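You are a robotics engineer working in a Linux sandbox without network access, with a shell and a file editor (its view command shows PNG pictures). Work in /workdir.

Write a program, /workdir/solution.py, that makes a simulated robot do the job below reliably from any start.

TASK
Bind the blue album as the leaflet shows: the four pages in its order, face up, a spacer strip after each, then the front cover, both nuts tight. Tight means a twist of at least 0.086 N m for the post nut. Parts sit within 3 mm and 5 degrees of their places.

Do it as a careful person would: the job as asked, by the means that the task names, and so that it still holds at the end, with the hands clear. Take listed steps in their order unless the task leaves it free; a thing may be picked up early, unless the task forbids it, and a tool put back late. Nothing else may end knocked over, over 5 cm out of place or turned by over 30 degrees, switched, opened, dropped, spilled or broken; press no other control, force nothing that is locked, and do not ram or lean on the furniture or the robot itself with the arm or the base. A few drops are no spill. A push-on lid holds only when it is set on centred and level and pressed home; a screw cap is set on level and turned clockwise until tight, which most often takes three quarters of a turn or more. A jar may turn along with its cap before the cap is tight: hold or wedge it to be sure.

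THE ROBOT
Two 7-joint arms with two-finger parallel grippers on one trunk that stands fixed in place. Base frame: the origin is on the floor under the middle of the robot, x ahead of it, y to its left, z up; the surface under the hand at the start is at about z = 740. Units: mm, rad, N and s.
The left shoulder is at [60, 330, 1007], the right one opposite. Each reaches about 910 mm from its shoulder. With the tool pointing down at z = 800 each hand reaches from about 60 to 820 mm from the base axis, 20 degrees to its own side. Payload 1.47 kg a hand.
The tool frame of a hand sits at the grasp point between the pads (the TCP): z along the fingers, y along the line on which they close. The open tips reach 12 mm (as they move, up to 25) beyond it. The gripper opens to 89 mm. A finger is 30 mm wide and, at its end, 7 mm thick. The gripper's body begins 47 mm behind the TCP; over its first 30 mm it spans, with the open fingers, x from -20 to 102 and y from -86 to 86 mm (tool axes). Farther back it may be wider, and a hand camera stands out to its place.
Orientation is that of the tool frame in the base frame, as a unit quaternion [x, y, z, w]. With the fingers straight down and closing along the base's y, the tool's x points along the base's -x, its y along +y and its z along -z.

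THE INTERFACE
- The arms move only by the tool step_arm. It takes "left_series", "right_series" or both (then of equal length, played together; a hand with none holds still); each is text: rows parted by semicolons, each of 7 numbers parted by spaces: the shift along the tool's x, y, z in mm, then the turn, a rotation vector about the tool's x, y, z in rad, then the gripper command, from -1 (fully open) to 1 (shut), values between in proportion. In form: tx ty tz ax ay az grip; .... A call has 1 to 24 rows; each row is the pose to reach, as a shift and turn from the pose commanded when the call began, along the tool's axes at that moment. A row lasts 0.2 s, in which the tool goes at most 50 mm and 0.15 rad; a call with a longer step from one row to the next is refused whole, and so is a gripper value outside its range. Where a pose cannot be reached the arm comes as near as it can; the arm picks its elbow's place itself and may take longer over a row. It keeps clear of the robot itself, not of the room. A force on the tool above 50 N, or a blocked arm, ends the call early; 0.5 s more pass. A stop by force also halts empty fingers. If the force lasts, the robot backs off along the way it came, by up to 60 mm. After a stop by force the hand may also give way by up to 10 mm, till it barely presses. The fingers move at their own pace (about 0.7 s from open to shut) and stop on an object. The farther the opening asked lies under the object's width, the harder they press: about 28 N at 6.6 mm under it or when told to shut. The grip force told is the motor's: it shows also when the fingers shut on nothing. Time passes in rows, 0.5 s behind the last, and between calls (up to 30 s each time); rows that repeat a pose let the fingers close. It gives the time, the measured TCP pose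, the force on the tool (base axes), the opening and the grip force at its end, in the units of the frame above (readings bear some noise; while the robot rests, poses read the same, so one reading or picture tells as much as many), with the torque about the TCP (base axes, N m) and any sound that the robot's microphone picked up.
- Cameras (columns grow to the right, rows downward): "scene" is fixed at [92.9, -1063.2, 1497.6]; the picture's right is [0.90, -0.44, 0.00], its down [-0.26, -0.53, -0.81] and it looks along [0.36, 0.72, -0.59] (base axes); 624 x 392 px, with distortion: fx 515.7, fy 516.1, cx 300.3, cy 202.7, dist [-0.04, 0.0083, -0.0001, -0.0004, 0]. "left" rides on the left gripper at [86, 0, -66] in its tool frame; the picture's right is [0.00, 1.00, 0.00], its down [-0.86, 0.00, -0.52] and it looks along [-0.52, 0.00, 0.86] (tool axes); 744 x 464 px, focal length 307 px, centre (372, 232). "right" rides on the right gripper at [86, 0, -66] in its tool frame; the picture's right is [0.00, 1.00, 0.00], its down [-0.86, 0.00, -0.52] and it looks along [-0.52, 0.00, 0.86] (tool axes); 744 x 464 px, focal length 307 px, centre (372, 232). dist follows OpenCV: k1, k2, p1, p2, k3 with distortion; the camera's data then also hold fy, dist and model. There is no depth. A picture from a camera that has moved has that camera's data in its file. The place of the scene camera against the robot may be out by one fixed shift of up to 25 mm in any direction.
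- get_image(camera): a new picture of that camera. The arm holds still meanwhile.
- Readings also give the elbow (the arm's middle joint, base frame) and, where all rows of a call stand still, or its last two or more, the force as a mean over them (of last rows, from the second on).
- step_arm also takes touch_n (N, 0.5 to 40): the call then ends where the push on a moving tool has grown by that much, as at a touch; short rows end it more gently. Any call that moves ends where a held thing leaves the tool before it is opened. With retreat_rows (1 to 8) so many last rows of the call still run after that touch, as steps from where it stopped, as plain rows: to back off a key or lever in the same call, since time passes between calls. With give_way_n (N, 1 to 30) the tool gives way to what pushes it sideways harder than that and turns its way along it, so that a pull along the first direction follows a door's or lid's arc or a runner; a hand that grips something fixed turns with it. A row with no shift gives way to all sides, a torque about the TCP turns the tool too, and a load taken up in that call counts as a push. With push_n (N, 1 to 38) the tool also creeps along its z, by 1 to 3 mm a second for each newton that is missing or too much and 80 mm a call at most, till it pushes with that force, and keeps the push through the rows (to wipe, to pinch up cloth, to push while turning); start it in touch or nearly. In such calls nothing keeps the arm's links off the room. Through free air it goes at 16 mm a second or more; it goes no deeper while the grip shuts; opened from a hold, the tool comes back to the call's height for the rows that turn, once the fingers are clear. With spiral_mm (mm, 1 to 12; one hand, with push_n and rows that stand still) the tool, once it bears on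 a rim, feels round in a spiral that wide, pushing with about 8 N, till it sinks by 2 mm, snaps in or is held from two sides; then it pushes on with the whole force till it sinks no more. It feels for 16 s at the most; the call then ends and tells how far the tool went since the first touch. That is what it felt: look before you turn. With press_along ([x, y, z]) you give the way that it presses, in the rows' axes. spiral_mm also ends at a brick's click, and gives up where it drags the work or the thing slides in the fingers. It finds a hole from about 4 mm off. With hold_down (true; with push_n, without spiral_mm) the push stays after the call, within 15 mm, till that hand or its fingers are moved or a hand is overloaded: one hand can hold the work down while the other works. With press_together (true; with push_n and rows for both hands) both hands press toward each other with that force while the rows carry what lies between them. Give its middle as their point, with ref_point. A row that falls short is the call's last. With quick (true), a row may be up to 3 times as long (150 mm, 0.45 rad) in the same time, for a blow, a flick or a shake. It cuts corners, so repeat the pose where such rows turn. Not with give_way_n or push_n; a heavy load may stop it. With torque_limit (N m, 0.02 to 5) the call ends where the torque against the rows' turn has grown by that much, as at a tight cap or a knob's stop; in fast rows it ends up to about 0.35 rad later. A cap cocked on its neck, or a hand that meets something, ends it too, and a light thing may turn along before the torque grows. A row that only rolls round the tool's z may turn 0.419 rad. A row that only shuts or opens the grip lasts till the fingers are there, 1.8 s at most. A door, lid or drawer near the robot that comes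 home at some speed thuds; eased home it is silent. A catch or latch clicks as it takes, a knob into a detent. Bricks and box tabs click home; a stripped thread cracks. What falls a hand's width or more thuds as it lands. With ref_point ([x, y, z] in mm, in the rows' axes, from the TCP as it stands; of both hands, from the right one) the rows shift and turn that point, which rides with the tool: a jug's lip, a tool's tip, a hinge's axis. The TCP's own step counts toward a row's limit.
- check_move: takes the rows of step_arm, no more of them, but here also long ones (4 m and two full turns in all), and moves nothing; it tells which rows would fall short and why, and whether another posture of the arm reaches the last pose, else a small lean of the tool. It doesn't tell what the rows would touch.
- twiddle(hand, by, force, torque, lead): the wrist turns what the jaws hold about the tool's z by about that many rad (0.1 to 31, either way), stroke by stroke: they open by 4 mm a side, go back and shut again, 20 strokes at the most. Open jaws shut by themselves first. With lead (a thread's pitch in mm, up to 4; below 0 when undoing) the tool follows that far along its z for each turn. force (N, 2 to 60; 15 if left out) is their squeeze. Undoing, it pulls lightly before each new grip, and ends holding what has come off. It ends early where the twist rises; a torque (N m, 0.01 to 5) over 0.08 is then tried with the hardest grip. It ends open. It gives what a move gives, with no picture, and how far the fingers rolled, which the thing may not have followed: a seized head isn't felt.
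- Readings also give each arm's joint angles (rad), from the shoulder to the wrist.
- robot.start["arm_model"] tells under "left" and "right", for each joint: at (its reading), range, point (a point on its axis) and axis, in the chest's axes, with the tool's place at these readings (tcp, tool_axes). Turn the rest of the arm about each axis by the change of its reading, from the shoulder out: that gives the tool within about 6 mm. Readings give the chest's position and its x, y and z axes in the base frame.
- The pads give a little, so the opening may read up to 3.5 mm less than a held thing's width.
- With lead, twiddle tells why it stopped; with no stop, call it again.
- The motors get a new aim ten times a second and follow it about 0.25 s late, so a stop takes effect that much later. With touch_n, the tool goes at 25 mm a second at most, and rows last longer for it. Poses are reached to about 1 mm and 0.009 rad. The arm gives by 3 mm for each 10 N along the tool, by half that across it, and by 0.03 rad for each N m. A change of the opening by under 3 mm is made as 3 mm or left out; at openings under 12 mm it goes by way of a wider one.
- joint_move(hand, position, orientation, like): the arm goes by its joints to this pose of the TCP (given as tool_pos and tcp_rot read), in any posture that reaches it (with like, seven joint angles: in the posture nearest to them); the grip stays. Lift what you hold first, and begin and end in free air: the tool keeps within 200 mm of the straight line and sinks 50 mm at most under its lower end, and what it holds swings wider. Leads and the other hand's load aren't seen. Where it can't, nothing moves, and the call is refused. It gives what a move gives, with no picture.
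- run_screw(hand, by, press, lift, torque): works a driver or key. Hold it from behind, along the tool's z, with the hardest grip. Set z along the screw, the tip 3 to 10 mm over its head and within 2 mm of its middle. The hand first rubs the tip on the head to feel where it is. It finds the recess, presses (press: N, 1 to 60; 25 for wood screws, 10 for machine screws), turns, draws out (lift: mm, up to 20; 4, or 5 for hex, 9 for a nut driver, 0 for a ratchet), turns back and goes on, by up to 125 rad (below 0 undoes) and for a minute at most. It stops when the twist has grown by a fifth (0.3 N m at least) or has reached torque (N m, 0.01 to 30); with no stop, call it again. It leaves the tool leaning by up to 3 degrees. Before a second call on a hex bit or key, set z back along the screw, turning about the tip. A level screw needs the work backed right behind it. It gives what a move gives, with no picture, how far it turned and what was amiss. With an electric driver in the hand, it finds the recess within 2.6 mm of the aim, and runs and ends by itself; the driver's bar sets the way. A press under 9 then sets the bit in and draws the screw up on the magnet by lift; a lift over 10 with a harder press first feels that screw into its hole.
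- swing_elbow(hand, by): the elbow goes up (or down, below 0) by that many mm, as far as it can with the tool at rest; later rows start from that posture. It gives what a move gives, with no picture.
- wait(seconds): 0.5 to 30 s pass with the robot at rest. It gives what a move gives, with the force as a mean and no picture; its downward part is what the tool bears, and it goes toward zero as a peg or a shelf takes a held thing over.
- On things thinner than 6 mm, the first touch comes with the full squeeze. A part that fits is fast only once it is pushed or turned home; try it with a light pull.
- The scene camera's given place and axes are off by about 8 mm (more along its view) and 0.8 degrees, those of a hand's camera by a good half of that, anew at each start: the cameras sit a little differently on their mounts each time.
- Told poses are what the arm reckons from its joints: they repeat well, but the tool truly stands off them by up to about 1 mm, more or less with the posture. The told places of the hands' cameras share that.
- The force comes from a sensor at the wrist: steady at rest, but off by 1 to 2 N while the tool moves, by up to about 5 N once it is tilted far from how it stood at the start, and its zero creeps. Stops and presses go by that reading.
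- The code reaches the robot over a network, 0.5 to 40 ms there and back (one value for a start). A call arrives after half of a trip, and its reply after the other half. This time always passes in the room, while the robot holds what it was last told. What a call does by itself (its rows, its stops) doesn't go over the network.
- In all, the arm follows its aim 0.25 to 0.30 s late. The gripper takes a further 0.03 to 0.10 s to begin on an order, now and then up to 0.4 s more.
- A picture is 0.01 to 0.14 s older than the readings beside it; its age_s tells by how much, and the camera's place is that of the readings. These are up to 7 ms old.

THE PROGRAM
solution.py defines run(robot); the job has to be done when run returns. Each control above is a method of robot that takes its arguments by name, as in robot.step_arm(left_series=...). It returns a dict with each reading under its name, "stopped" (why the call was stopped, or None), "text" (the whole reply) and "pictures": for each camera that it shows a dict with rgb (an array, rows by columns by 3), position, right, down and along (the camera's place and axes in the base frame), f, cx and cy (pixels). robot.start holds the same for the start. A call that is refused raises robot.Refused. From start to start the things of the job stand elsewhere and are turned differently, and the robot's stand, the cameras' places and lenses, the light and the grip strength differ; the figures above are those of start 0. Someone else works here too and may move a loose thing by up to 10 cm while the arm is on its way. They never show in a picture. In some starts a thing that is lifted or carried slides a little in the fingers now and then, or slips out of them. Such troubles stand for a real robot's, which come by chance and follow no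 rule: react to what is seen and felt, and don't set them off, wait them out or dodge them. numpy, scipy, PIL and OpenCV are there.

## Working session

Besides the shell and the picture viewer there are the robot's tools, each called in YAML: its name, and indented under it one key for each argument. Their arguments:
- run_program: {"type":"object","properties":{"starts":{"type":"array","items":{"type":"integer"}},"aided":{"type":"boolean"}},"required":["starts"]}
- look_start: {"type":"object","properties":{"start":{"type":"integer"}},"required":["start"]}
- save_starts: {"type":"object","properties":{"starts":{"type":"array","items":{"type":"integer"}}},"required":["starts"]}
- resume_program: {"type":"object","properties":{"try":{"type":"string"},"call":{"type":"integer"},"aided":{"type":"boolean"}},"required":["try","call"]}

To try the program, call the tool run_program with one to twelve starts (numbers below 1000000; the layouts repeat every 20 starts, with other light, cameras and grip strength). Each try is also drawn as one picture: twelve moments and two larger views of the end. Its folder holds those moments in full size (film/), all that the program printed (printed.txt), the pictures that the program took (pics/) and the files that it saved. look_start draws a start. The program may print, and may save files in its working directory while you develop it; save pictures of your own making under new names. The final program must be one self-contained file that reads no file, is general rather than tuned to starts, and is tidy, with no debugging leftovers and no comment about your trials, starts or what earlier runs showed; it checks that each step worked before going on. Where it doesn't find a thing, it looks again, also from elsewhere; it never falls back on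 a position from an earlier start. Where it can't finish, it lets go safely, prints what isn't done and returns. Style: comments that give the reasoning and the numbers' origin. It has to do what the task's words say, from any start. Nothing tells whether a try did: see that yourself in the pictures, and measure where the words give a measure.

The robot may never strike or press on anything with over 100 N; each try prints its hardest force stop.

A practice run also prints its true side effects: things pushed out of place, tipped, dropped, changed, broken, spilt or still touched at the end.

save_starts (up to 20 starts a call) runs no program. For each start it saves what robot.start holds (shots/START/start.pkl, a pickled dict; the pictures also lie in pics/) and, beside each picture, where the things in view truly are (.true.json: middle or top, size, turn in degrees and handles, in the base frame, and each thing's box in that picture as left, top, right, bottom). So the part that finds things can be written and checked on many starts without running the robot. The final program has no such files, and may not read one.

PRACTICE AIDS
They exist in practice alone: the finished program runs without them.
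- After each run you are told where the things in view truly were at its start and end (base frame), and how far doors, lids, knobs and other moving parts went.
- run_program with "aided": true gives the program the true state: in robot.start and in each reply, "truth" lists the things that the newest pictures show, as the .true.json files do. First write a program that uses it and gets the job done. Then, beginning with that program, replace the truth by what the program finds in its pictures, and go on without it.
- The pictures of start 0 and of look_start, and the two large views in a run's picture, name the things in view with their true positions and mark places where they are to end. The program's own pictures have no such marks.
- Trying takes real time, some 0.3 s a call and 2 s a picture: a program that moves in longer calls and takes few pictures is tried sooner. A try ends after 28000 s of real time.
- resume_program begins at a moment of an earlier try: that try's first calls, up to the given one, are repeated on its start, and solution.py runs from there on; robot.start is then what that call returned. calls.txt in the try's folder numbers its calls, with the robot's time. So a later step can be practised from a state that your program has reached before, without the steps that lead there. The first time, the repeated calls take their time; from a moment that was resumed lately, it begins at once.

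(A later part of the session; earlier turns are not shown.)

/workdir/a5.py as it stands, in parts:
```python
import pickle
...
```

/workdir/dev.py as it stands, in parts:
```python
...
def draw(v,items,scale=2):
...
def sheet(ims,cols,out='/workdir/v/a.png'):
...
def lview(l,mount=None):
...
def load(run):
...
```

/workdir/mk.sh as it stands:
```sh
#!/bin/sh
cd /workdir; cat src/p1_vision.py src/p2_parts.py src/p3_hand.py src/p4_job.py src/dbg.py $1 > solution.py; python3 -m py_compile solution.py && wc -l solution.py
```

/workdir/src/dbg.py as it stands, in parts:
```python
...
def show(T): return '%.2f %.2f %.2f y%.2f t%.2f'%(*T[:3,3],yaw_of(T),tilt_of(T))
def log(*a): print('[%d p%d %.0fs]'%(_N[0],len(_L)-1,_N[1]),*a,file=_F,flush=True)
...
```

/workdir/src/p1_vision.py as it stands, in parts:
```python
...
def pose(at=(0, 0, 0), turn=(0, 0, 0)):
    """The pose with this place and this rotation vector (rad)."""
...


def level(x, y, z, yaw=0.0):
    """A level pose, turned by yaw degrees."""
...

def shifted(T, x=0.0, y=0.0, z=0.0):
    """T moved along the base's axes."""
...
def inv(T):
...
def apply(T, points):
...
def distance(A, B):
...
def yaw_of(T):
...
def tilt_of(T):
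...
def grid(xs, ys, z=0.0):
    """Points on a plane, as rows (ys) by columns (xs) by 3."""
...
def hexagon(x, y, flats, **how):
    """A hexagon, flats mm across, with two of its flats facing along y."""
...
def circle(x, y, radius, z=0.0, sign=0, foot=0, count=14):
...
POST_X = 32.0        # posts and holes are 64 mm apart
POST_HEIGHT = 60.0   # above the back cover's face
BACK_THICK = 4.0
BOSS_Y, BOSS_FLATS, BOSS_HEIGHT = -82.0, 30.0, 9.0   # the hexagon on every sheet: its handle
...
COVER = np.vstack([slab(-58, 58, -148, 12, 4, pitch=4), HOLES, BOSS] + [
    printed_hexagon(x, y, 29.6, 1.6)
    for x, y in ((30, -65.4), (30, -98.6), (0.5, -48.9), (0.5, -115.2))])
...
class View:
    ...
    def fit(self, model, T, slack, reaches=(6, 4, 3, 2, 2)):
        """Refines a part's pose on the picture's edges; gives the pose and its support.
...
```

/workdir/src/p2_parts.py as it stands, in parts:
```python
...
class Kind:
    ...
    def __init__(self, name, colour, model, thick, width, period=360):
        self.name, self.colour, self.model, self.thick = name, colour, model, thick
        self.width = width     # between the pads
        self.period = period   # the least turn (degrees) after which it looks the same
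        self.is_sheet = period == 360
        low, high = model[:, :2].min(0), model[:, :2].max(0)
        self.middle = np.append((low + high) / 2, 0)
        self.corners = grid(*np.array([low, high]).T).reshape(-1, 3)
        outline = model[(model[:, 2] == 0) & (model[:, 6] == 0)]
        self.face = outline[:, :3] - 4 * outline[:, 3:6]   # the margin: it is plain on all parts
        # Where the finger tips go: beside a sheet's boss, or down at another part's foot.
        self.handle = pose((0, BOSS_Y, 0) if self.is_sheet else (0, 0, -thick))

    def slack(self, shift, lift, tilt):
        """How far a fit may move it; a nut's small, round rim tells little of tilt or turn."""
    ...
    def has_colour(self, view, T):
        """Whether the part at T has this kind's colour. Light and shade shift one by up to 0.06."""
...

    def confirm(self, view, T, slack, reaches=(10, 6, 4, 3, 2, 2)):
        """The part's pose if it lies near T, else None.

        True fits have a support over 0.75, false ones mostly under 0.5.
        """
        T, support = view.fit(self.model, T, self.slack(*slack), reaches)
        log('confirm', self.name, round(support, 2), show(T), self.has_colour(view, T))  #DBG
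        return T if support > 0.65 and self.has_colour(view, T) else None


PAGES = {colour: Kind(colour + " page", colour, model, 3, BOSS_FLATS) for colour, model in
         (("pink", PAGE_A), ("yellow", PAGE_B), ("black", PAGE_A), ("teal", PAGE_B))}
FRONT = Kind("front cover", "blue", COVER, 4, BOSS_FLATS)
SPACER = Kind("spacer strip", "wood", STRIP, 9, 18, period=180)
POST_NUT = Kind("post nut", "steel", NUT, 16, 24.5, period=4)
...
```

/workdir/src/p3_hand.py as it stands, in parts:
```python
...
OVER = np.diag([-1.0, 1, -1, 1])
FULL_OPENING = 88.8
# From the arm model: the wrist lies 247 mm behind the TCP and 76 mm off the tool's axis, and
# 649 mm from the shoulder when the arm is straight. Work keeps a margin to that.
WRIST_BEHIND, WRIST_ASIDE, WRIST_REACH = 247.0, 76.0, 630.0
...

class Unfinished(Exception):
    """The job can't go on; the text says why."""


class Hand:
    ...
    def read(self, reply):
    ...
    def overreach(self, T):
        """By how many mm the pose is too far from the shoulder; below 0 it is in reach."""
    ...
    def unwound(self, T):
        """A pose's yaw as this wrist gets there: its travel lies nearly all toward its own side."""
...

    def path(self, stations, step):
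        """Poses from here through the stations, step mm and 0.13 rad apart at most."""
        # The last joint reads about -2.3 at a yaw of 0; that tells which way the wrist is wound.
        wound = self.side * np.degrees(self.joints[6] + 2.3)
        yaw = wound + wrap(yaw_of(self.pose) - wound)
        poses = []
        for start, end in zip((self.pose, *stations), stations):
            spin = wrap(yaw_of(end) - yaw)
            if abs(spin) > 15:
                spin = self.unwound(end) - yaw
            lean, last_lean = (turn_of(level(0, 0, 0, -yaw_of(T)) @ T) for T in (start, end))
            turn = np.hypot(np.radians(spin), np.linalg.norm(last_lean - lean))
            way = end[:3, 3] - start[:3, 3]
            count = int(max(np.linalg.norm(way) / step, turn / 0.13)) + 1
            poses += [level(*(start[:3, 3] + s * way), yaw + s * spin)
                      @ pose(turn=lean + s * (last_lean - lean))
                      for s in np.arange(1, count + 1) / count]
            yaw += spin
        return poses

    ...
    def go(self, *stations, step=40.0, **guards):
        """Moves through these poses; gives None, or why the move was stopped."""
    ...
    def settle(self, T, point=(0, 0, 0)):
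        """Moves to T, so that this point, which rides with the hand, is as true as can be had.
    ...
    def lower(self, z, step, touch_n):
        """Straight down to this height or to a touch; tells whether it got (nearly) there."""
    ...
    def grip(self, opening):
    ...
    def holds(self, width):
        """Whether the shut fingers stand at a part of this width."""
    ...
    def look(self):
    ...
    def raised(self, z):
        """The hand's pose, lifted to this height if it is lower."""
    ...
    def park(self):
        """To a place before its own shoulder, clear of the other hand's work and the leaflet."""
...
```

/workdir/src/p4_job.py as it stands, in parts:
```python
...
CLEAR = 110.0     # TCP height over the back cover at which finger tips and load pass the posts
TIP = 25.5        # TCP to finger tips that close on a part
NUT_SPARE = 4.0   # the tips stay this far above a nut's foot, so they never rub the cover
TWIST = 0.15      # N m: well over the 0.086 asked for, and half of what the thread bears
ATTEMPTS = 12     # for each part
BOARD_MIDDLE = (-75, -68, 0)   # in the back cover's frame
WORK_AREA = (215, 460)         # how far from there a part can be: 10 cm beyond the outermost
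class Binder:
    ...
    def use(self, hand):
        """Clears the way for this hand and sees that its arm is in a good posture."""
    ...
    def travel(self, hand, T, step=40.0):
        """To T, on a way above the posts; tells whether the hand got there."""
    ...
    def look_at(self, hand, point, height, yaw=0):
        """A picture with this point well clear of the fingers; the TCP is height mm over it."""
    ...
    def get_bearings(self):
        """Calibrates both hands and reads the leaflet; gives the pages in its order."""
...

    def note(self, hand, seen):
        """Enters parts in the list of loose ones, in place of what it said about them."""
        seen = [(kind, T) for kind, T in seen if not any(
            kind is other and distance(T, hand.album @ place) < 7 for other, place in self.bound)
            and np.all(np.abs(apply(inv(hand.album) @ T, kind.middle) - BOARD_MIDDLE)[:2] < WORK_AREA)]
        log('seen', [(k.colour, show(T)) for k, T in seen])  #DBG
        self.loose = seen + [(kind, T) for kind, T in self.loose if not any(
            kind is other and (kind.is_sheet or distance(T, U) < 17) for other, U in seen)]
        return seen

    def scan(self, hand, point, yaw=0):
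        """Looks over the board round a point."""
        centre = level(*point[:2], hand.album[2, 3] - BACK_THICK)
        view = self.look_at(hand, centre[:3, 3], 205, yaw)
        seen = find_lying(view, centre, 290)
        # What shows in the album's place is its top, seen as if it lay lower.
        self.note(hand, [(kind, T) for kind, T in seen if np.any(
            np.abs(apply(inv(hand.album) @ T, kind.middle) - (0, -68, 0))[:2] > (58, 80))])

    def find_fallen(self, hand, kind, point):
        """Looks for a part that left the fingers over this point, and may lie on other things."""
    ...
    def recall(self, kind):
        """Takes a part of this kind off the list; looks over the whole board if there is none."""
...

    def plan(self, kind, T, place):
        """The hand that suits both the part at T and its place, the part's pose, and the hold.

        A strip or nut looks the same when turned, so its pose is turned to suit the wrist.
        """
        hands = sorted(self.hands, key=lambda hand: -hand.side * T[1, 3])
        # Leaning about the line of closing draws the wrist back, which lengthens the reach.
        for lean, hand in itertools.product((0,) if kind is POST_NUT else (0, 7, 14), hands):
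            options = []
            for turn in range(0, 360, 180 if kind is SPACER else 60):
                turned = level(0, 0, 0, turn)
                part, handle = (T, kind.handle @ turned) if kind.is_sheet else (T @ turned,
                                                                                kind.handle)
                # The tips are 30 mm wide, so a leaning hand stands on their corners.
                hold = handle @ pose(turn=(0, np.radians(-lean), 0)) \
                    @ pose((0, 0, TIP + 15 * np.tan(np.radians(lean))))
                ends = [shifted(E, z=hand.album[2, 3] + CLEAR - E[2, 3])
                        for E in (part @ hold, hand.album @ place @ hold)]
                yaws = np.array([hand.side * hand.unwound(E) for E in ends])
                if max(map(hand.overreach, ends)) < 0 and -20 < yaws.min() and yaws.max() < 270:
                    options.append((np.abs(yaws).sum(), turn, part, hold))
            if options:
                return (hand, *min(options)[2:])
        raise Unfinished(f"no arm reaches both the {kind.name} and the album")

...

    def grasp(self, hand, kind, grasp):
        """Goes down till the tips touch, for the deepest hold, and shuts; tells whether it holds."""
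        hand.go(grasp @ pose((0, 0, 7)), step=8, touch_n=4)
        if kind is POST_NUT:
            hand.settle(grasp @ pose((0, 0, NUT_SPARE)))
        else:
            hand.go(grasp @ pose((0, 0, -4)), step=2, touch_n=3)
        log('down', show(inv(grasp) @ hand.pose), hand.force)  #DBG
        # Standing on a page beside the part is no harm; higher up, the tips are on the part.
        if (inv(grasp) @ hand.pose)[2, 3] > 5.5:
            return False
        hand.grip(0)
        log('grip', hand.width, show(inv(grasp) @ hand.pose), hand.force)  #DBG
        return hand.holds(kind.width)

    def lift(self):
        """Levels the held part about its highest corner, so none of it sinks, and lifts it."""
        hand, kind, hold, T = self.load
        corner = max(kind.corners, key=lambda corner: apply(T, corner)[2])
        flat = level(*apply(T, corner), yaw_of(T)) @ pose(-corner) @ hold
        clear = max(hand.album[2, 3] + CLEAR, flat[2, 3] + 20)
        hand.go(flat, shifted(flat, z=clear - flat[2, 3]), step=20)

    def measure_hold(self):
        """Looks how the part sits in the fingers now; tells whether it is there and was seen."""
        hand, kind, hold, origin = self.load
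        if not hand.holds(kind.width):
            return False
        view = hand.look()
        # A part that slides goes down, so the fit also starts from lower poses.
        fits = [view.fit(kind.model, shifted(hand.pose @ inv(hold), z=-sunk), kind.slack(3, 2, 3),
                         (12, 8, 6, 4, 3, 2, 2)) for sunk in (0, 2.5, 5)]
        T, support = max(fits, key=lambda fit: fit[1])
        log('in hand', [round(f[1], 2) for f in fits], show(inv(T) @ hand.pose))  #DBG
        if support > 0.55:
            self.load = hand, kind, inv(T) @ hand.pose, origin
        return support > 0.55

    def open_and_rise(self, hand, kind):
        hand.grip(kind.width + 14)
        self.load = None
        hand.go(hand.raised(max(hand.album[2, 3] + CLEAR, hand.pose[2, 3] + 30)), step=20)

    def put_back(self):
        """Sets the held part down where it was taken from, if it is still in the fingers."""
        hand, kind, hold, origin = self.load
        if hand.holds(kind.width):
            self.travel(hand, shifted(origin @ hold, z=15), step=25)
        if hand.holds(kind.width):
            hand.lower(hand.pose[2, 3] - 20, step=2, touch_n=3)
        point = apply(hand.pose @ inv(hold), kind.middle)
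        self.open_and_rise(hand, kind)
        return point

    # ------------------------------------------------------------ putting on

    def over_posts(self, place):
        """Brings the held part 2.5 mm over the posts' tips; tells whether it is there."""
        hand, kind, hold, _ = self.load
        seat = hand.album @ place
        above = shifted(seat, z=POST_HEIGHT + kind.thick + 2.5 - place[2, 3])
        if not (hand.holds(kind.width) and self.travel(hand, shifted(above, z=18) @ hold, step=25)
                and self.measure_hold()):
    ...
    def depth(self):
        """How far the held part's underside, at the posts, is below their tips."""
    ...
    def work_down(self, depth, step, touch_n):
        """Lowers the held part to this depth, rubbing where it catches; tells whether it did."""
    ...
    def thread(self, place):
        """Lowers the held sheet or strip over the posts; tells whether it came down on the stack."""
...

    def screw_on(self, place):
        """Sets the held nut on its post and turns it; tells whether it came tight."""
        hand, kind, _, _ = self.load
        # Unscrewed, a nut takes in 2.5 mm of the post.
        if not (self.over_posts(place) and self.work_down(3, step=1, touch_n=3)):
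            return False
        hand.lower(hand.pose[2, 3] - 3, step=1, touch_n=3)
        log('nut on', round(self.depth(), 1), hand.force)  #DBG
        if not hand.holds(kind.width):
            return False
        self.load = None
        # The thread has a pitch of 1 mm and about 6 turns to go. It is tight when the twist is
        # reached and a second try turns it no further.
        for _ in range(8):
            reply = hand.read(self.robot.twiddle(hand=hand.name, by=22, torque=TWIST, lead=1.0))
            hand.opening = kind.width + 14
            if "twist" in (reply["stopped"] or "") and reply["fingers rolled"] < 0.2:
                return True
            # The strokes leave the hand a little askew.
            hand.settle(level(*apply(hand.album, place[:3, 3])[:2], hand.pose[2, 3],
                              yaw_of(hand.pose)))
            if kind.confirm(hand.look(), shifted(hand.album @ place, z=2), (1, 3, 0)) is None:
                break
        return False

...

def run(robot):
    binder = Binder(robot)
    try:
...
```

```bash
cd /workdir; cp -r src src_v1; python3 - <<'E'
p='src/p2_parts.py';s=open(p).read()
a=s.index('    def confirm(self');b=s.index('PAGES = {')
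s=s[:a]+'''    def locate(self, view, T, slack, shifts):
        """The best fit from T and from T shifted in these ways, and its support.

        A single start may take a wall's foot for its top edge. Of like fits the nearest wins.
        """
        fits = [(*view.fit(self.model, T @ pose(shift), self.slack(*slack)), np.linalg.norm(shift))
                for shift in shifts]
        return max(fits, key=lambda fit: fit[1] - 0.015 * fit[2])[:2]

    def confirm(self, view, T, slack):
        """The part's pose if it lies within about 5 mm of T, else None.

        True fits have a support over 0.75, false ones mostly under 0.5.
        """
        T, support = self.locate(view, T, slack, grid((0, -3, 3), (0, -3, 3)).reshape(-1, 3))
        log('confirm', self.name, round(support, 2), show(T), self.has_colour(view, T))  #DBG
        return T if support > 0.62 and self.has_colour(view, T) else None


'''+s[b:]
s=s.replace('''        outline = model[(model[:, 2] == 0) & (model[:, 6] == 0)]
''','''        self.top = grid(*np.linspace(low, high, 24).T).reshape(-1, 3)   # what a hand can run into
        if self.is_sheet:
            self.top = np.vstack([self.top, hexagon(0, BOSS_Y, BOSS_FLATS, z=BOSS_HEIGHT)[:, :3]])
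        outline = model[(model[:, 2] == 0) & (model[:, 6] == 0)]
''')
open(p,'w').write(s)

p='src/p4_job.py';s=open(p).read()
a=s.index('    def note(self');b=s.index('    def scan(self')
s=s[:a]+'''    def is_loose(self, hand, kind, T):
        """Whether a part seen at T may be picked up: it is near the board, and not yet bound."""
        T = inv(hand.album) @ T
        if np.any(np.abs(apply(T, kind.middle) - BOARD_MIDDLE)[:2] > WORK_AREA):
            return False
        if kind is POST_NUT:   # one on a post may have taken the thread, and would lift the album
            return np.hypot(abs(T[0, 3]) - POST_X, T[1, 3]) > 9
        return not any(kind is other and distance(T, place) < 7 for other, place in self.bound)

    def note(self, hand, seen):
        """Enters parts in the list of loose ones, in place of what it said about them."""
        seen = [(kind, T) for kind, T in seen if self.is_loose(hand, kind, T)]
        log('seen', [(k.colour, show(T)) for k, T in seen])  #DBG
        self.loose = seen + [(kind, T) for kind, T in self.loose if not any(
            kind is other and (kind.is_sheet or distance(T, U) < 17) for other, U in seen)]
        return seen

'''+s[b:]
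a=s.index('    def plan(self');b=s.index('    def grasp(self')
s=s[:a]+'''    def obstacles(self, hand):
        """Points on the tops of the posts, of the stack and of the loose parts."""
        posts = np.vstack([circle(x, 0, 3, POST_HEIGHT)[:, :3] for x in (-POST_X, POST_X)])
        things = self.loose + [(kind, hand.album @ place) for kind, place in self.bound]
        return np.vstack([apply(hand.album, posts)] + [apply(T, kind.top) for kind, T in things])

    def plan(self, kind, T, place):
        """The hand that suits both the part at T and a place, the part's pose, and the hold.

        A strip or nut looks the same when turned, so its pose is turned to suit the wrist.
        Gives None if no arm reaches both.
        """
        options = []
        # Leaning about the line of closing draws the wrist back, which lengthens the reach.
        for hand, lean, turn, along in itertools.product(
                self.hands, (0,) if kind is POST_NUT else (0, 7, 14),
                range(0, 360, {SPACER: 180, POST_NUT: 30}.get(kind, 60)),
                (0, -20, 20) if kind is SPACER else (0,)):
            turned = level(0, 0, 0, turn)
            part, handle = (T, kind.handle @ turned) if kind.is_sheet else (T @ turned, kind.handle)
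            hold = handle @ leaning(lean, along)
            ends = part @ hold, hand.album @ place @ hold
            if all(hand.suits(shifted(E, z=hand.album[2, 3] + CLEAR - E[2, 3])) for E in ends):
                cost = (clashes(ends[0], kind.width + PLAY, self.obstacles(hand)) // 3, abs(along),
                        lean, -hand.side * T[1, 3], sum(abs(hand.unwound(E)) for E in ends))
                options.append((cost, hand, part, hold))
        if options: log('cost', min(o[0] for o in options))  #DBG
        return min(options, key=lambda option: option[0])[1:] if options else None

    def free_spot(self, kind):
        """A place for a small part on the board's near side: clear, and in both arms' reach."""
        album, taken = self.hands[0].album, self.obstacles(self.hands[0])[:, :2]
        spots = [pose((-160, y, kind.thick - BACK_THICK)) for y in range(-300, 170, 20)]
        return max((spot for spot in spots if abs((album @ spot)[1, 3]) < 220), key=lambda spot:
                   np.linalg.norm(taken - (album @ spot)[:2, 3], axis=1).min())

    def fetch(self, kind, place):
        """One try at picking up a part of this kind; tells whether it is in the hand."""
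        T = self.recall(kind)
        plan = self.plan(kind, T, place)
        if plan:
            return self.pick_up(kind, *plan)
        # One arm lays it within reach of the other.
        spot = self.free_spot(kind)
        plan = not kind.is_sheet and self.plan(kind, T, spot)
        log('NOTE relay', kind.name, show(T))  #DBG
        if plan and self.pick_up(kind, *plan):
            hand = plan[0]
            self.find_fallen(hand, kind, self.set_down(hand.album @ spot))
        return False

    def pick_up(self, kind, hand, T, hold):
        log('FETCH', kind.name, hand.name, show(T), 'hold', show(hold))  #DBG
        self.use(hand)
        point = apply(T, kind.middle)
        # Two looks on the way down, as someone may move the part meanwhile.
        for height, opening in ((85, FULL_OPENING), (22, kind.width + PLAY)):
            hand.opening = opening
            over = shifted(T @ hold, z=height)
            if not (self.travel(hand, over) if height > 50 else hand.settle(over)):
                log('NOTE not there', show(over), show(hand.pose))  #DBG
                self.loose.append((kind, T))
                hand.park()
                return False
            askew = tilt_of(T) > 1.5 or T[2, 3] > hand.album[2, 3] + kind.thick
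            T = kind.confirm(hand.look(), T, (5, 4, 4) if askew else (5, 1, 1))
            if T is None or not self.is_loose(hand, kind, T):
                self.scan(hand, point)
                return False
        if self.grasp(hand, kind, T @ hold):
            self.load = hand, kind, inv(T) @ hand.pose, T
            self.lift()
            return True
        self.open_and_rise(hand, kind)
        self.find_fallen(hand, kind, point)
        return False

'''+s[b:]
a=s.index('    def lift(self');b=s.index('    # ------------------------------------------------------------ putting on')
s=s[:a]+'''    def lift(self):
        """Levels the held part about its highest corner, so none of it sinks, and lifts it."""
        hand, kind, hold, T = self.load
        for other, U in self.loose:
            # A sheet fits under a nut's head and would tip it over, so it is drawn clear first.
            nut = apply(inv(T), U[:3, 3])[:2]
            gap = np.clip(nut, *kind.corners[[0, -1], :2]) - nut
            if other is POST_NUT and kind.is_sheet and 0 < np.linalg.norm(gap) < 17:
                log('NOTE draw clear', gap)  #DBG
                T = T @ pose((*gap * (17 / np.linalg.norm(gap) - 1), 0))
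                hand.go(T @ hold, step=3)
        corner = max(kind.corners, key=lambda corner: apply(T, corner)[2])
        flat = level(*apply(T, corner), yaw_of(T)) @ pose(-corner) @ hold
        clear = max(hand.album[2, 3] + CLEAR, flat[2, 3] + 20)
        if hand.holds(kind.width):
            hand.go(flat, shifted(flat, z=clear - flat[2, 3]), step=20)

    def measure_hold(self):
        """Looks how the part sits in the fingers now; tells whether it is there and was seen."""
        hand, kind, hold, origin = self.load
        if not hand.holds(kind.width):
            return False
        # A part that slides goes down, or along the pads.
        shifts = [(x, 0, z) for x in (0, -2.5, 2.5) for z in (0, -2.5, -5)]
        T, support = kind.locate(hand.look(), hand.pose @ inv(hold), (1.5, 2, 3), shifts)
        log('in hand', [round(support, 2)], show(inv(T) @ hand.pose), 'was', show(hold))  #DBG
        if support > 0.55:
            self.load = hand, kind, inv(T) @ hand.pose, origin
        return support > 0.55

    def open_and_rise(self, hand, kind):
        hand.grip(kind.width + PLAY)
        self.load = None
        hand.go(hand.raised(max(hand.album[2, 3] + CLEAR, hand.pose[2, 3] + 30)), step=20)

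    def set_down(self, T=None):
        """Lays the held part at T, or where it came from; gives the point where it left the hand."""
        hand, kind, hold, origin = self.load
        if hand.holds(kind.width):
            self.travel(hand, shifted((origin if T is None else T) @ hold, z=15), step=25)
        if hand.holds(kind.width):
            hand.lower(hand.pose[2, 3] - 20, step=2, touch_n=3)
        point = apply(hand.pose @ inv(hold), kind.middle)
        self.open_and_rise(hand, kind)
        return point

'''+s[b:]
a=s.index('    def screw_on(self');b=s.index('def run(robot)')
s=s[:a]+'''    def stack_height(self):
        return sum(kind.thick for kind, _ in self.bound if kind is not POST_NUT)

    def look_at_place(self, hand, kind, place, slack):
        """The pose, against its place on the posts, of a part that is seen there; else None."""
        seat = hand.album @ place
        view = self.look_at(hand, apply(seat, kind.middle) - (0, 0 if kind.is_sheet else 20, 0), 125)
        T = kind.confirm(view, seat, slack)
        if T is not None: log('seated?', show(inv(seat) @ T))  #DBG
        return None if T is None else inv(seat) @ T

    def add(self, kind):
        """Puts a sheet or strip on the posts, whatever slips on the way."""
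        place = pose((0, 0, self.stack_height() + kind.thick))
        for _ in range(ATTEMPTS):
            if not self.fetch(kind, place):
                continue
            hand = self.load[0]
            if self.thread(place):
                point = apply(hand.album @ place, kind.middle)
                self.open_and_rise(hand, kind)
            else:
                point = self.set_down()
            # One that slipped over the posts may have landed right by itself. Seen from here, a
            # part that lies right is up to 2.5 mm off.
            off = self.look_at_place(hand, kind, place, (2, 2, 1))
            if off is not None and np.abs(apply(off, kind.corners) - kind.corners).max() < 3.5:
                self.bound.append((kind, place))
                return
            log('FALLEN', kind.name, point)  #DBG
            self.find_fallen(hand, kind, point)
        raise Unfinished(f"the {kind.name} couldn't be put on")

    # ------------------------------------------------------------ the nuts

    def start_nut(self, place):
        """Sets the held nut on its post; tells whether the post has entered it."""
        hand = self.load[0]
        # Unscrewed, a nut takes in 2.5 mm of the post.
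        if not (self.over_posts(place) and self.work_down(3, step=1, touch_n=3)):
            return False
        hand.lower(hand.pose[2, 3] - 3, step=1, touch_n=3)
        log('nut on', round(self.depth(), 1), hand.force)  #DBG
        return hand.holds(POST_NUT.width)

    def reach_round(self, hand, place, height):
        """Brings the open fingers round the nut that stands this far over its place."""
        hand.opening = POST_NUT.width + PLAY
        grasp = hand.album @ place @ POST_NUT.handle @ pose((0, 0, height + NUT_SPARE + TIP))
        return (self.travel(hand, shifted(grasp, z=20)) and hand.settle(shifted(grasp, z=20))
                and hand.lower(grasp[2, 3], step=3, touch_n=4))

    def tighten(self, hand, place):
        """Turns the nut between the fingers; tells whether it came tight.

        It is tight when the twist is reached and a second try turns it no further. The thread
        has a pitch of 1 mm and takes 38 rad; past 50 the tips would near the cover.
        """
        self.load, rolled = None, 0
        for _ in range(6):
            reply = hand.read(self.robot.twiddle(hand=hand.name, by=22, torque=TWIST, lead=1.0))
            log('twiddled', hand.width, show(inv(hand.album @ place) @ hand.pose))  #DBG
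            hand.opening = POST_NUT.width + PLAY
            rolled += reply["fingers rolled"]
            if hand.width < POST_NUT.width or rolled > 50:   # it ends 8 mm wider than what it held
                return False
            if "twist" in (reply["stopped"] or "") and reply["fingers rolled"] < 0.2:
                return True
            # The strokes leave the hand a little askew.
            hand.settle(level(*apply(hand.album, place[:3, 3])[:2], hand.pose[2, 3],
                              yaw_of(hand.pose)))
        return False

    def nut_height(self, hand, place):
        """How far over its place a nut stands on this post; None if none is there."""
        off = self.look_at_place(hand, POST_NUT, shifted(place, z=2), (1, 3, 0))
        return None if off is None or np.hypot(*off[:2, 3]) > 5 else max(off[2, 3] + 2, 0)

    def fasten(self, x):
        """Sees to it that a tight nut is on the post at x, whatever slips on the way."""
        place = pose((x, 0, self.stack_height() + POST_NUT.thick))
        near = max(self.hands, key=lambda hand: hand.side * hand.album[1, 3])
        height = self.nut_height(near, place)
        for _ in range(ATTEMPTS):
            point = None
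            if height is not None:
                hand = near
                ready = self.reach_round(hand, place, height)
            elif self.fetch(POST_NUT, place):
                hand = self.load[0]
                ready = self.start_nut(place)
            else:
                continue
            tight = ready and self.tighten(hand, place)
            if self.load:
                point = self.set_down()
            else:
                point = apply(hand.album, place[:3, 3])
                self.open_and_rise(hand, POST_NUT)
            height = self.nut_height(hand, place)
            if height is None:
                log('FALLEN post nut', point)  #DBG
                self.find_fallen(hand, POST_NUT, point)
            elif tight and height < 3.5:   # unscrewed it stands 5.5 mm higher
                self.bound.append((POST_NUT, place))
                return
        raise Unfinished("a post nut couldn't be screwed tight")

    # ------------------------------------------------------------ the whole

    def bind(self):
        for page in self.get_bearings():
            self.add(page)
            self.add(SPACER)
        self.add(FRONT)
        # The second nut may ease the first, so that is tried once more.
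        for x in (POST_X, -POST_X, POST_X):
            self.fasten(x)

    def clear_away(self):
        if self.load:
            self.set_down()
        for hand in self.hands:
            hand.park()


'''+s[b:]
s=s.replace('''TIP = 25.5        # TCP to finger tips that close on a part
''','''PLAY = 14.0       # the fingers open 7 mm a side, which keeps them off most neighbours
''')
s=s.replace("            point = None\n","")
open(p,'w').write(s)

p='src/p3_hand.py';s=open(p).read()
s=s.replace('''FULL_OPENING = 88.8
''','''FULL_OPENING = 88.8
TIP = 25.5   # TCP to finger tips that close on a part
''')
s=s.replace('''class Unfinished(''','''def leaning(degrees, along=0.0):
    """A hand that stands on the origin's plane, leaning toward its camera's side.

    The tips are 30 mm wide, so a leaning hand stands on their corners.
    """
    lean = np.radians(degrees)
    return pose((along, 0, 0), (0, -lean, 0)) @ pose((0, 0, TIP + 15 * np.tan(abs(lean))))


def clashes(T, opening, points):
    """How many of these points a hand would meet on its way down to T."""
    x, y, z = apply(inv(T), points).T
    # The fingers, with 2 mm round them; standing on a 3 mm page does no harm.
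    fingers = (np.abs(x) < 17) & (np.abs(np.abs(y) - opening / 2 - 4) < 6) & (z > 4 - TIP)
    body = (np.abs(x + 41) < 66) & (np.abs(y) < 90) & (z > 42)
    return np.count_nonzero(fingers | body)


class Unfinished(''')
s=s.replace('''    def path(self''','''    def suits(self, T):
        """Whether the pose is in reach, and 20 degrees or more within the wrist's travel."""
        return self.overreach(T) < 0 and -20 < self.side * self.unwound(T) < 270

    def path(self''')
open(p,'w').write(s)
E
sed -i "s/odd|=max(map(float,re.search(r'hand \\\\\[(.\*?)\\\\\]',l).group(1).split(',')))<0.65 or float(w\[-1\]\[1:\])>2.5/odd|=float(w[5][1:-1])<0.75 or float(w[10][1:])>2.5 or max(abs(float(w[6+i])-float(w[12+i])) for i in range(3))>1.8/" summ.py; grep -n 'in hand' -A1 summ.py; ./mk.sh; python3 a5.py 2>&1 | tail -3
```

```text
16:        if 'in hand' in l:
17-            odd|=float(w[5][1:-1])<0.75 or float(w[10][1:])>2.5 or max(abs(float(w[6+i])-float(w[12+i])) for i in range(3))>1.8
1214 solution.py
    h,T,hold=b.plan(kind,level(ax+x,ay+y,755),pose((px,0,10)));out.append(h.name[0]+'%d'%round(tilt_of(hold)))
    ^^^^^^^^
TypeError: cannot unpack non-iterable NoneType object
```

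run_program:
  starts: [50,52]

```text
start 50: the program ran to its end; ended at 1071 s after 444 calls; force stops 0; side effects: none; picture: runs/018_start50/film.png
truly, at the start (base frame, mm): pink page middle [485.0, -214.0, 755.0], turned -88.0 degrees; spacer strip middle [476.0, -359.0, 753.0], turned 165.0 degrees; yellow page middle [640.0, 216.0, 755.0], turned -93.0 degrees; spacer strip middle [505.0, 345.0, 753.0], turned 97.0 degrees; black page middle [660.0, -229.0, 755.0], turned -142.0 degrees; spacer strip middle [640.0, -345.0, 753.0], turned -93.0 degrees; teal page middle [485.0, 216.0, 755.0], turned -87.0 degrees; spacer strip middle [640.0, 345.0, 753.0], turned -88.0 degrees; front cover middle [472.0, 0.0, 755.0], turned -92.0 degrees; post nut middle [548.0, -113.0, 757.0], turned -90.0 degrees; post nut middle [548.0, 113.0, 757.0], turned -90.0 degrees; grey project board middle [560.0, 0.0, 747.0], turned -90.0 degrees; back cover middle [635.0, 0.0, 781.0], turned -90.0 degrees
truly, at the end (base frame, mm): pink page middle [633.0, 1.0, 759.0], turned -91.0 degrees; spacer strip middle [635.0, 68.0, 760.0], turned -91.0 degrees; yellow page middle [635.0, 0.0, 771.0], turned -90.0 degrees; spacer strip middle [635.0, 68.0, 784.0], turned 89.0 degrees; black page middle [634.0, 1.0, 783.0], turned -91.0 degrees; spacer strip middle [635.0, 67.0, 772.0], turned -90.0 degrees; teal page middle [634.0, 1.0, 795.0], turned -91.0 degrees; spacer strip middle [636.0, 68.0, 796.0], turned -91.0 degrees; front cover middle [634.0, 0.0, 807.0], turned -91.0 degrees; post nut middle [667.0, 68.0, 813.0], turned -120.0 degrees; post nut middle [603.0, 68.0, 813.0], turned -120.0 degrees
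The album is bound and both nuts are tight.

start 52: the program ran to its end; ended at 828 s after 342 calls; force stops 0; side effects: none; picture: runs/018_start52/film.png
truly, at the start (base frame, mm): pink page middle [385.0, -264.0, 755.0], turned -88.0 degrees; spacer strip middle [385.0, -395.0, 753.0], turned -87.0 degrees; yellow page middle [540.0, 166.0, 755.0], turned -93.0 degrees; spacer strip middle [376.0, 312.0, 753.0], turned 28.0 degrees; black page middle [540.0, -264.0, 755.0], turned -92.0 degrees; spacer strip middle [539.0, -386.0, 753.0], turned 95.0 degrees; teal page middle [385.0, 166.0, 755.0], turned -87.0 degrees; spacer strip middle [540.0, 295.0, 753.0], turned -88.0 degrees; front cover middle [372.0, -50.0, 755.0], turned -92.0 degrees; post nut middle [448.0, -163.0, 757.0], turned -90.0 degrees; post nut middle [448.0, 63.0, 757.0], turned -90.0 degrees; grey project board middle [460.0, -50.0, 747.0], turned -90.0 degrees; back cover middle [535.0, -50.0, 781.0], turned -90.0 degrees; album leaflet middle [767.0, -80.0, 873.0], turned -83.0 degrees
truly, at the end (base frame, mm): pink page middle [535.0, -49.0, 759.0], turned -90.0 degrees; yellow page middle [535.0, -49.0, 771.0], turned -90.0 degrees; spacer strip middle [536.0, 18.0, 784.0], turned -91.0 degrees; black page middle [535.0, -49.0, 783.0], turned -90.0 degrees; spacer strip middle [536.0, 18.0, 760.0], turned 90.0 degrees; teal page middle [536.0, -49.0, 795.0], turned -91.0 degrees; front cover middle [536.0, -49.0, 807.0], turned -90.0 degrees; post nut middle [568.0, 18.0, 813.0], turned -113.0 degrees; post nut middle [504.0, 19.0, 813.0], turned -115.0 degrees; grey project board middle [460.0, -50.0, 747.0], turned -90.0 degrees; back cover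 middle [535.0, -49.0, 781.0], turned -90.0 degrees; napkin middle [730.0, 511.0, 767.0], its own corners [[629.0, 617.0, 785.0], [667.0, 480.0, 740.0], [822.0, 416.0, 748.0], [881.0, 497.0, 755.0]], 23% lying open
The album is bound and both nuts are tight.
```

```bash
cd /workdir; python3 summ.py 018; grep -v 'EXTRA get_image\|EXTRA step' runs/018_start50/dbg.txt | cut -c1-150 | awk '/FETCH post nut/{f=1} f' | grep -v 'confirm\|cost\|joint_move'
```

```text
== 018_start50 The album is bound and both nuts are tight.
   [72 p25 121s] in hand [0.96] -5.18 -0.41 19.36 y-0.04 t6.39 was -3.60 0.63 19.19 y-0.07 t6.69 | spacer strip right
   [77 p26 127s] in hand [0.96] -5.59 -0.86 19.81 y-0.07 t6.22 was -5.18 -0.41 19.36 y-0.04 t6.39 | spacer strip right
   [118 p35 188s] in hand [1.0] -3.73 -0.28 19.83 y-0.12 t6.89 was -3.28 -0.58 18.46 y0.42 t7.20 | spacer strip right
   [123 p36 198s] in hand [0.82] -3.27 -0.14 19.57 y0.06 t6.85 was -3.73 -0.28 19.83 y-0.12 t6.89 | spacer strip right
   [245 p62 362s] FALLEN front cover [634.61   0.78 805.97] | front cover left
   [270 p68 395s] FALLEN front cover [634.61   0.78 805.97] | front cover left
   [291 p74 423s] FALLEN front cover [634.61   0.78 805.97] | front cover left
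   [313 p81 455s] confirm post nut 0.21 667.34 68.86 826.68 y0.04 t0.01 False | front cover left
   [356 p86 681s] confirm post nut 0.18 602.85 65.94 825.04 y0.04 t0.00 False | post nut left
== 018_start52 The album is bound and both nuts are tight.
   [129 p36 202s] in hand [0.73] -0.64 0.73 17.05 y-0.03 t0.23 was -0.35 0.56 16.77 y0.06 t0.42 | spacer strip right
   [263 p63 377s] confirm post nut 0.31 568.35 18.30 824.70 y0.10 t0.00 False | front cover left
   [298 p68 587s] confirm post nut 0.2 504.17 18.40 824.05 y0.10 t0.00 False | post nut right
   [317 p71 619s] work 1.5 3 1.7 -32.45 0.06 74.29 y-0.10 t0.19 [-2.2  0.2 -1.1] | post nut left
[313 p81 455s] FETCH post nut left 546.92 -113.59 764.57 y-0.00 t0.02 hold 0.00 0.00 9.50 y0.00 t0.00
[323 p83 465s] down -0.35 0.34 4.49 y0.11 t0.13 [-0.2 -0.1  0.1]
[324 p83 466s] grip 24.3 0.15 -0.56 4.69 y0.11 t0.54 [ 0.  -0.3  0.3]
[327 p84 471s] in hand [0.96] 0.48 -0.00 14.69 y0.11 t0.54 was 0.15 -0.56 14.19 y0.11 t0.54
[331 p84 476s] work 0 3 2.7 31.73 0.16 73.34 y-0.03 t0.21 [ 0.4 -0.4  1.1]
[332 p84 477s] nut on 2.7 [ 0.5 -0.3  0.6]
[333 p84 537s] EXTRA twiddle {'fingers rolled': 16.057, 'strokes': 6}
[333 p84 537s] twiddled 37.5 0.54 -0.50 18.53 y-20.90 t0.32
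[339 p84 603s] EXTRA twiddle {'fingers rolled': 15.708, 'strokes': 6}
[339 p84 603s] twiddled 37.5 0.04 -0.50 16.23 y-21.60 t0.83
[342 p84 648s] STOP twiddle the twist at the wrist rose to the torque asked for
[342 p84 648s] EXTRA twiddle {'fingers rolled': 6.336, 'strokes': 5}
[342 p84 648s] twiddled 36.7 0.04 -1.00 15.63 y144.07 t0.16
[348 p84 664s] STOP twiddle the twist at the wrist rose to the torque asked for
[348 p84 664s] EXTRA twiddle {'fingers rolled': 0.017, 'strokes': 2}
[348 p84 664s] twiddled 35.6 -0.46 0.10 15.73 y142.15 t0.11
[354 p85 679s] seated? -1.13 -0.44 -0.69 y-0.00 t0.02
[356 p86 681s] FETCH post nut left 545.73 114.58 766.18 y-0.00 t0.04 hold 0.00 0.00 9.50 y0.00 t0.00
[365 p88 690s] down -0.39 -0.16 3.67 y-0.11 t0.13 [-0.5 -0.3 -0.1]
[366 p88 691s] grip 24.3 -0.89 0.44 3.67 y0.00 t0.47 [-0.6 -0.1 -0.1]
[369 p89 694s] in hand [0.92] -0.76 -0.12 13.20 y0.00 t0.49 was -0.89 0.44 13.17 y0.00 t0.47
[374 p89 700s] work 0 3 -0.1 -32.46 0.11 76.12 y-0.03 t0.35 [-0.7  0.  -0.2]
[376 p89 706s] work 1.0 3 2.1 -33.14 0.11 73.92 y-0.03 t0.27 [-0.6 -0.5 -0.1]
[377 p89 708s] nut on 2.1 [-0.5 -0.5  0.1]
[378 p89 766s] EXTRA twiddle {'fingers rolled': 16.232, 'strokes': 6}
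[378 p89 766s] twiddled 37.5 0.74 -1.16 16.33 y-30.30 t0.26
[380 p89 827s] EXTRA twiddle {'fingers rolled': 15.708, 'strokes': 6}
[380 p89 827s] twiddled 37.5 0.24 -1.16 14.63 y-30.78 t0.34
[383 p89 871s] STOP twiddle the twist at the wrist rose to the torque asked for
[383 p89 871s] EXTRA twiddle {'fingers rolled': 6.318, 'strokes': 5}
[383 p89 871s] twiddled 36.7 0.24 -0.56 14.33 y139.11 t0.57
[385 p89 883s] STOP twiddle the twist at the wrist rose to the torque asked for
[385 p89 883s] EXTRA twiddle {'fingers rolled': 0.017, 'strokes': 2}
[385 p89 883s] twiddled 35.6 -0.26 -0.26 14.33 y137.87 t0.00
[391 p90 898s] seated? -2.67 -0.69 1.79 y-0.00 t0.02
[395 p90 915s] STOP twiddle the twist at the wrist rose to the torque asked for
[395 p90 915s] EXTRA twiddle {'fingers rolled': 0.017, 'strokes': 2}
[395 p90 915s] twiddled 36.7 -0.26 -0.06 17.43 y-8.64 t0.00
[399 p91 919s] seated? -2.75 -0.47 1.83 y-0.00 t0.02
[406 p91 947s] STOP twiddle the twist at the wrist rose to the torque asked for
[406 p91 947s] EXTRA twiddle {'fingers rolled': 0.192, 'strokes': 2}
[406 p91 947s] twiddled 36.7 -0.26 -0.46 17.53 y168.14 t0.34
[411 p92 956s] seated? -1.08 -0.39 -1.01 y-0.00 t0.02
[413 p93 958s] seated? -2.99 -0.83 2.28 y-0.00 t0.01
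[417 p93 983s] STOP twiddle the twist at the wrist rose to the torque asked for
[417 p93 983s] EXTRA twiddle {'fingers rolled': 0.017, 'strokes': 2}
[417 p93 983s] twiddled 35.6 0.14 -0.20 18.13 y175.04 t0.11
[422 p94 992s] seated? -3.10 -0.38 2.26 y-0.00 t0.02
[427 p94 1018s] STOP twiddle the twist at the wrist rose to the torque asked for
[427 p94 1018s] EXTRA twiddle {'fingers rolled': 0.035, 'strokes': 2}
[427 p94 1018s] twiddled 36.7 0.44 -0.00 17.73 y172.51 t0.32
[434 p95 1034s] seated? -3.05 -0.51 2.44 y-0.00 t0.02
[438 p95 1058s] STOP twiddle the twist at the wrist rose to the torque asked for
[438 p95 1058s] EXTRA twiddle {'fingers rolled': 0.017, 'strokes': 2}
[438 p95 1058s] twiddled 36.7 -0.46 -0.50 17.93 y169.30 t0.26
[443 p96 1068s] seated? -1.05 -0.78 -0.55 y-0.00 t0.03
[444 p96 1071s] END 49.25453447
```

View /workdir/runs/018_start50/film.png

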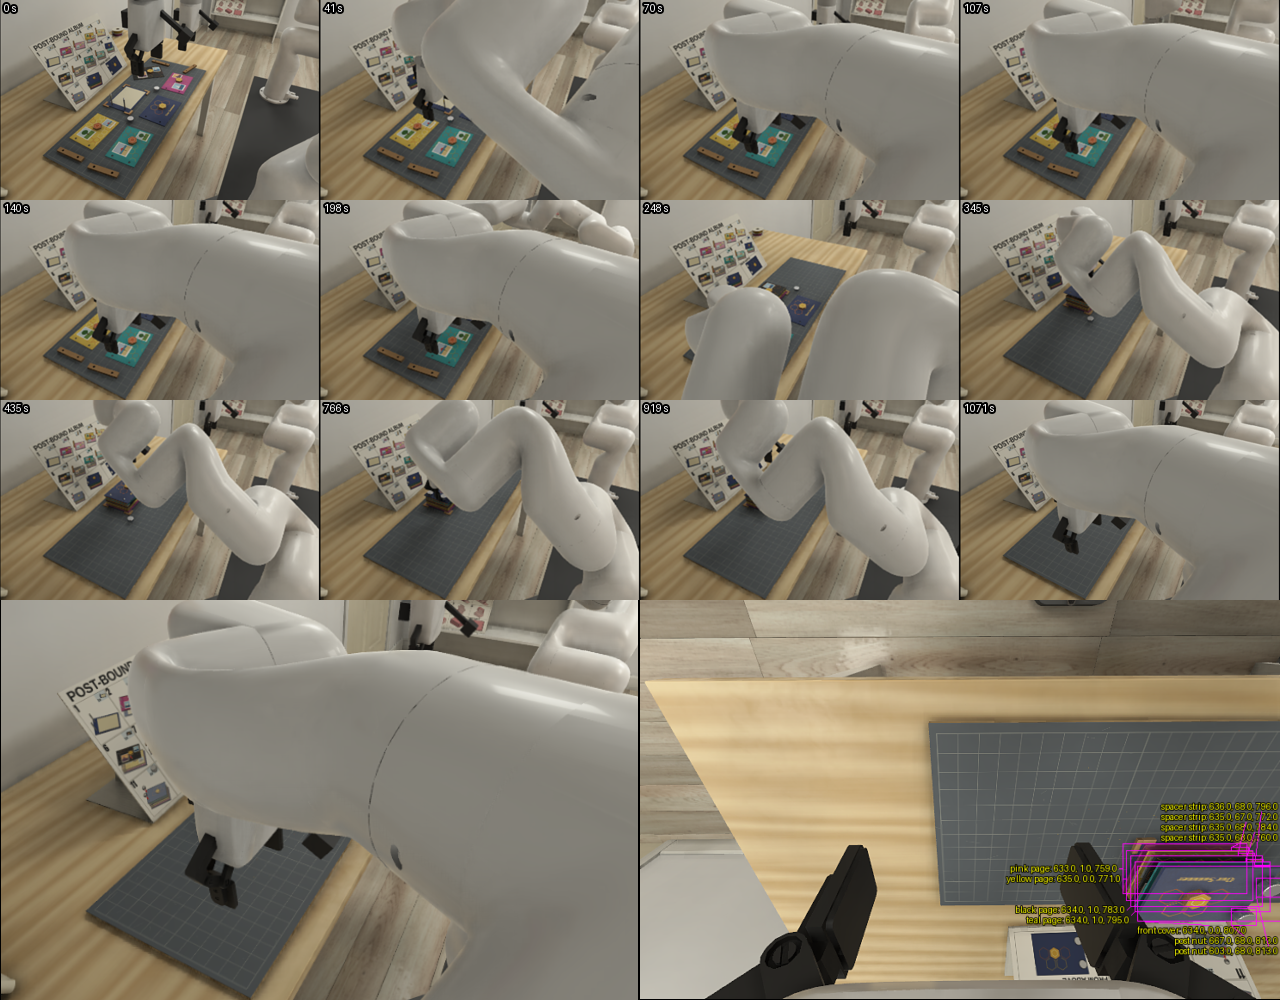

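```bash
cd /workdir; grep -v 'EXTRA get_image\|EXTRA step' runs/018_start50/dbg.txt | cut -c1-150 | grep 'seated\|CAL\|near\| seat ' | head -28; cat > a2.py <<'E'
from dev import *
D=load('018_start50');L=D['log']
ims=[]
v=lview(L[62]);T=L[62]['album']@pose((0,0,52))
T2,s=v.fit(COVER,T,(2,2,2,1,1,5),(6,4,3,2,2));print(s,show(inv(T)@T2))
ims.append(draw(v,[(COVER,T2)],3)[200:1000,700:1800])
sheet(ims,1)
E
python3 a2.py
```

```text
[18 p6 32s] CAL left [ 3.59 -1.21  4.62] [ 0.39  0.01 -0.1 ] 634.62 68.42 753.70 y0.02 t0.00 0.25
[20 p7 34s] near 1.0 634.56 68.78 753.97 y0.04 t0.10
[37 p15 65s] CAL right [ -4.17   1.97 -12.48] [-0.14  0.21  0.5 ] 635.55 68.52 752.30 y0.03 t0.00 0.23
[39 p16 66s] near 1.0 635.42 68.32 752.46 y0.05 t0.06
[57 p21 99s] seat 0.8 [ 0.5 -0.1  0.6]
[61 p22 103s] seated? -0.99 0.06 -0.48 y-0.42 t0.28
[79 p26 132s] seat 1.8 [ 0.6  0.  -0.7]
[83 p27 136s] seated? -1.16 0.19 -0.55 y-0.42 t0.25
[103 p31 166s] seat 1.1 [ 0.2 -0.2  0.8]
[107 p32 170s] seated? 0.13 -0.81 -0.63 y0.38 t0.21
[125 p36 202s] seat 1.6 [ 1.  -0.4 -0.4]
[129 p37 206s] seated? -0.14 -1.09 -1.18 y-0.08 t0.78
[148 p41 232s] seat 0.9 [ 0.1 -0.6  0.5]
[152 p42 236s] seated? -0.99 0.18 -0.45 y-0.09 t0.53
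[173 p46 269s] seat 1.4 [-0.4  0.   0.3]
[177 p47 273s] seated? -1.14 -0.48 0.85 y-0.20 t0.60
[198 p51 300s] seat 1.2 [0.  0.1 2. ]
[202 p52 304s] seated? -0.55 -0.19 -1.08 y0.30 t0.23
[218 p56 327s] seat 1.4 [0.  0.5 1.4]
[222 p57 331s] seated? -0.74 -0.96 2.22 y-0.41 t0.52
[241 p61 358s] seat 1.7 [-0.1  0.  -0.5]
[245 p62 362s] seated? -0.68 0.53 -2.12 y-0.30 t0.68
[266 p67 391s] seat 1.9 [-0.2  0.2 -0.5]
[270 p68 395s] seated? -0.49 -0.43 -2.28 y-0.26 t0.55
[287 p73 420s] seat 1.7 [ 0.   0.2 -0.2]
[291 p74 423s] seated? -0.46 0.16 -1.79 y-0.20 t0.66
[307 p79 449s] seat 2.2 [-0.1  0.1  0.4]
[311 p80 453s] seated? -0.69 0.79 -1.99 y0.03 t0.48
0.8112329646104639 -0.68 0.52 -2.14 yaw -0.29 tilt 0.69
```

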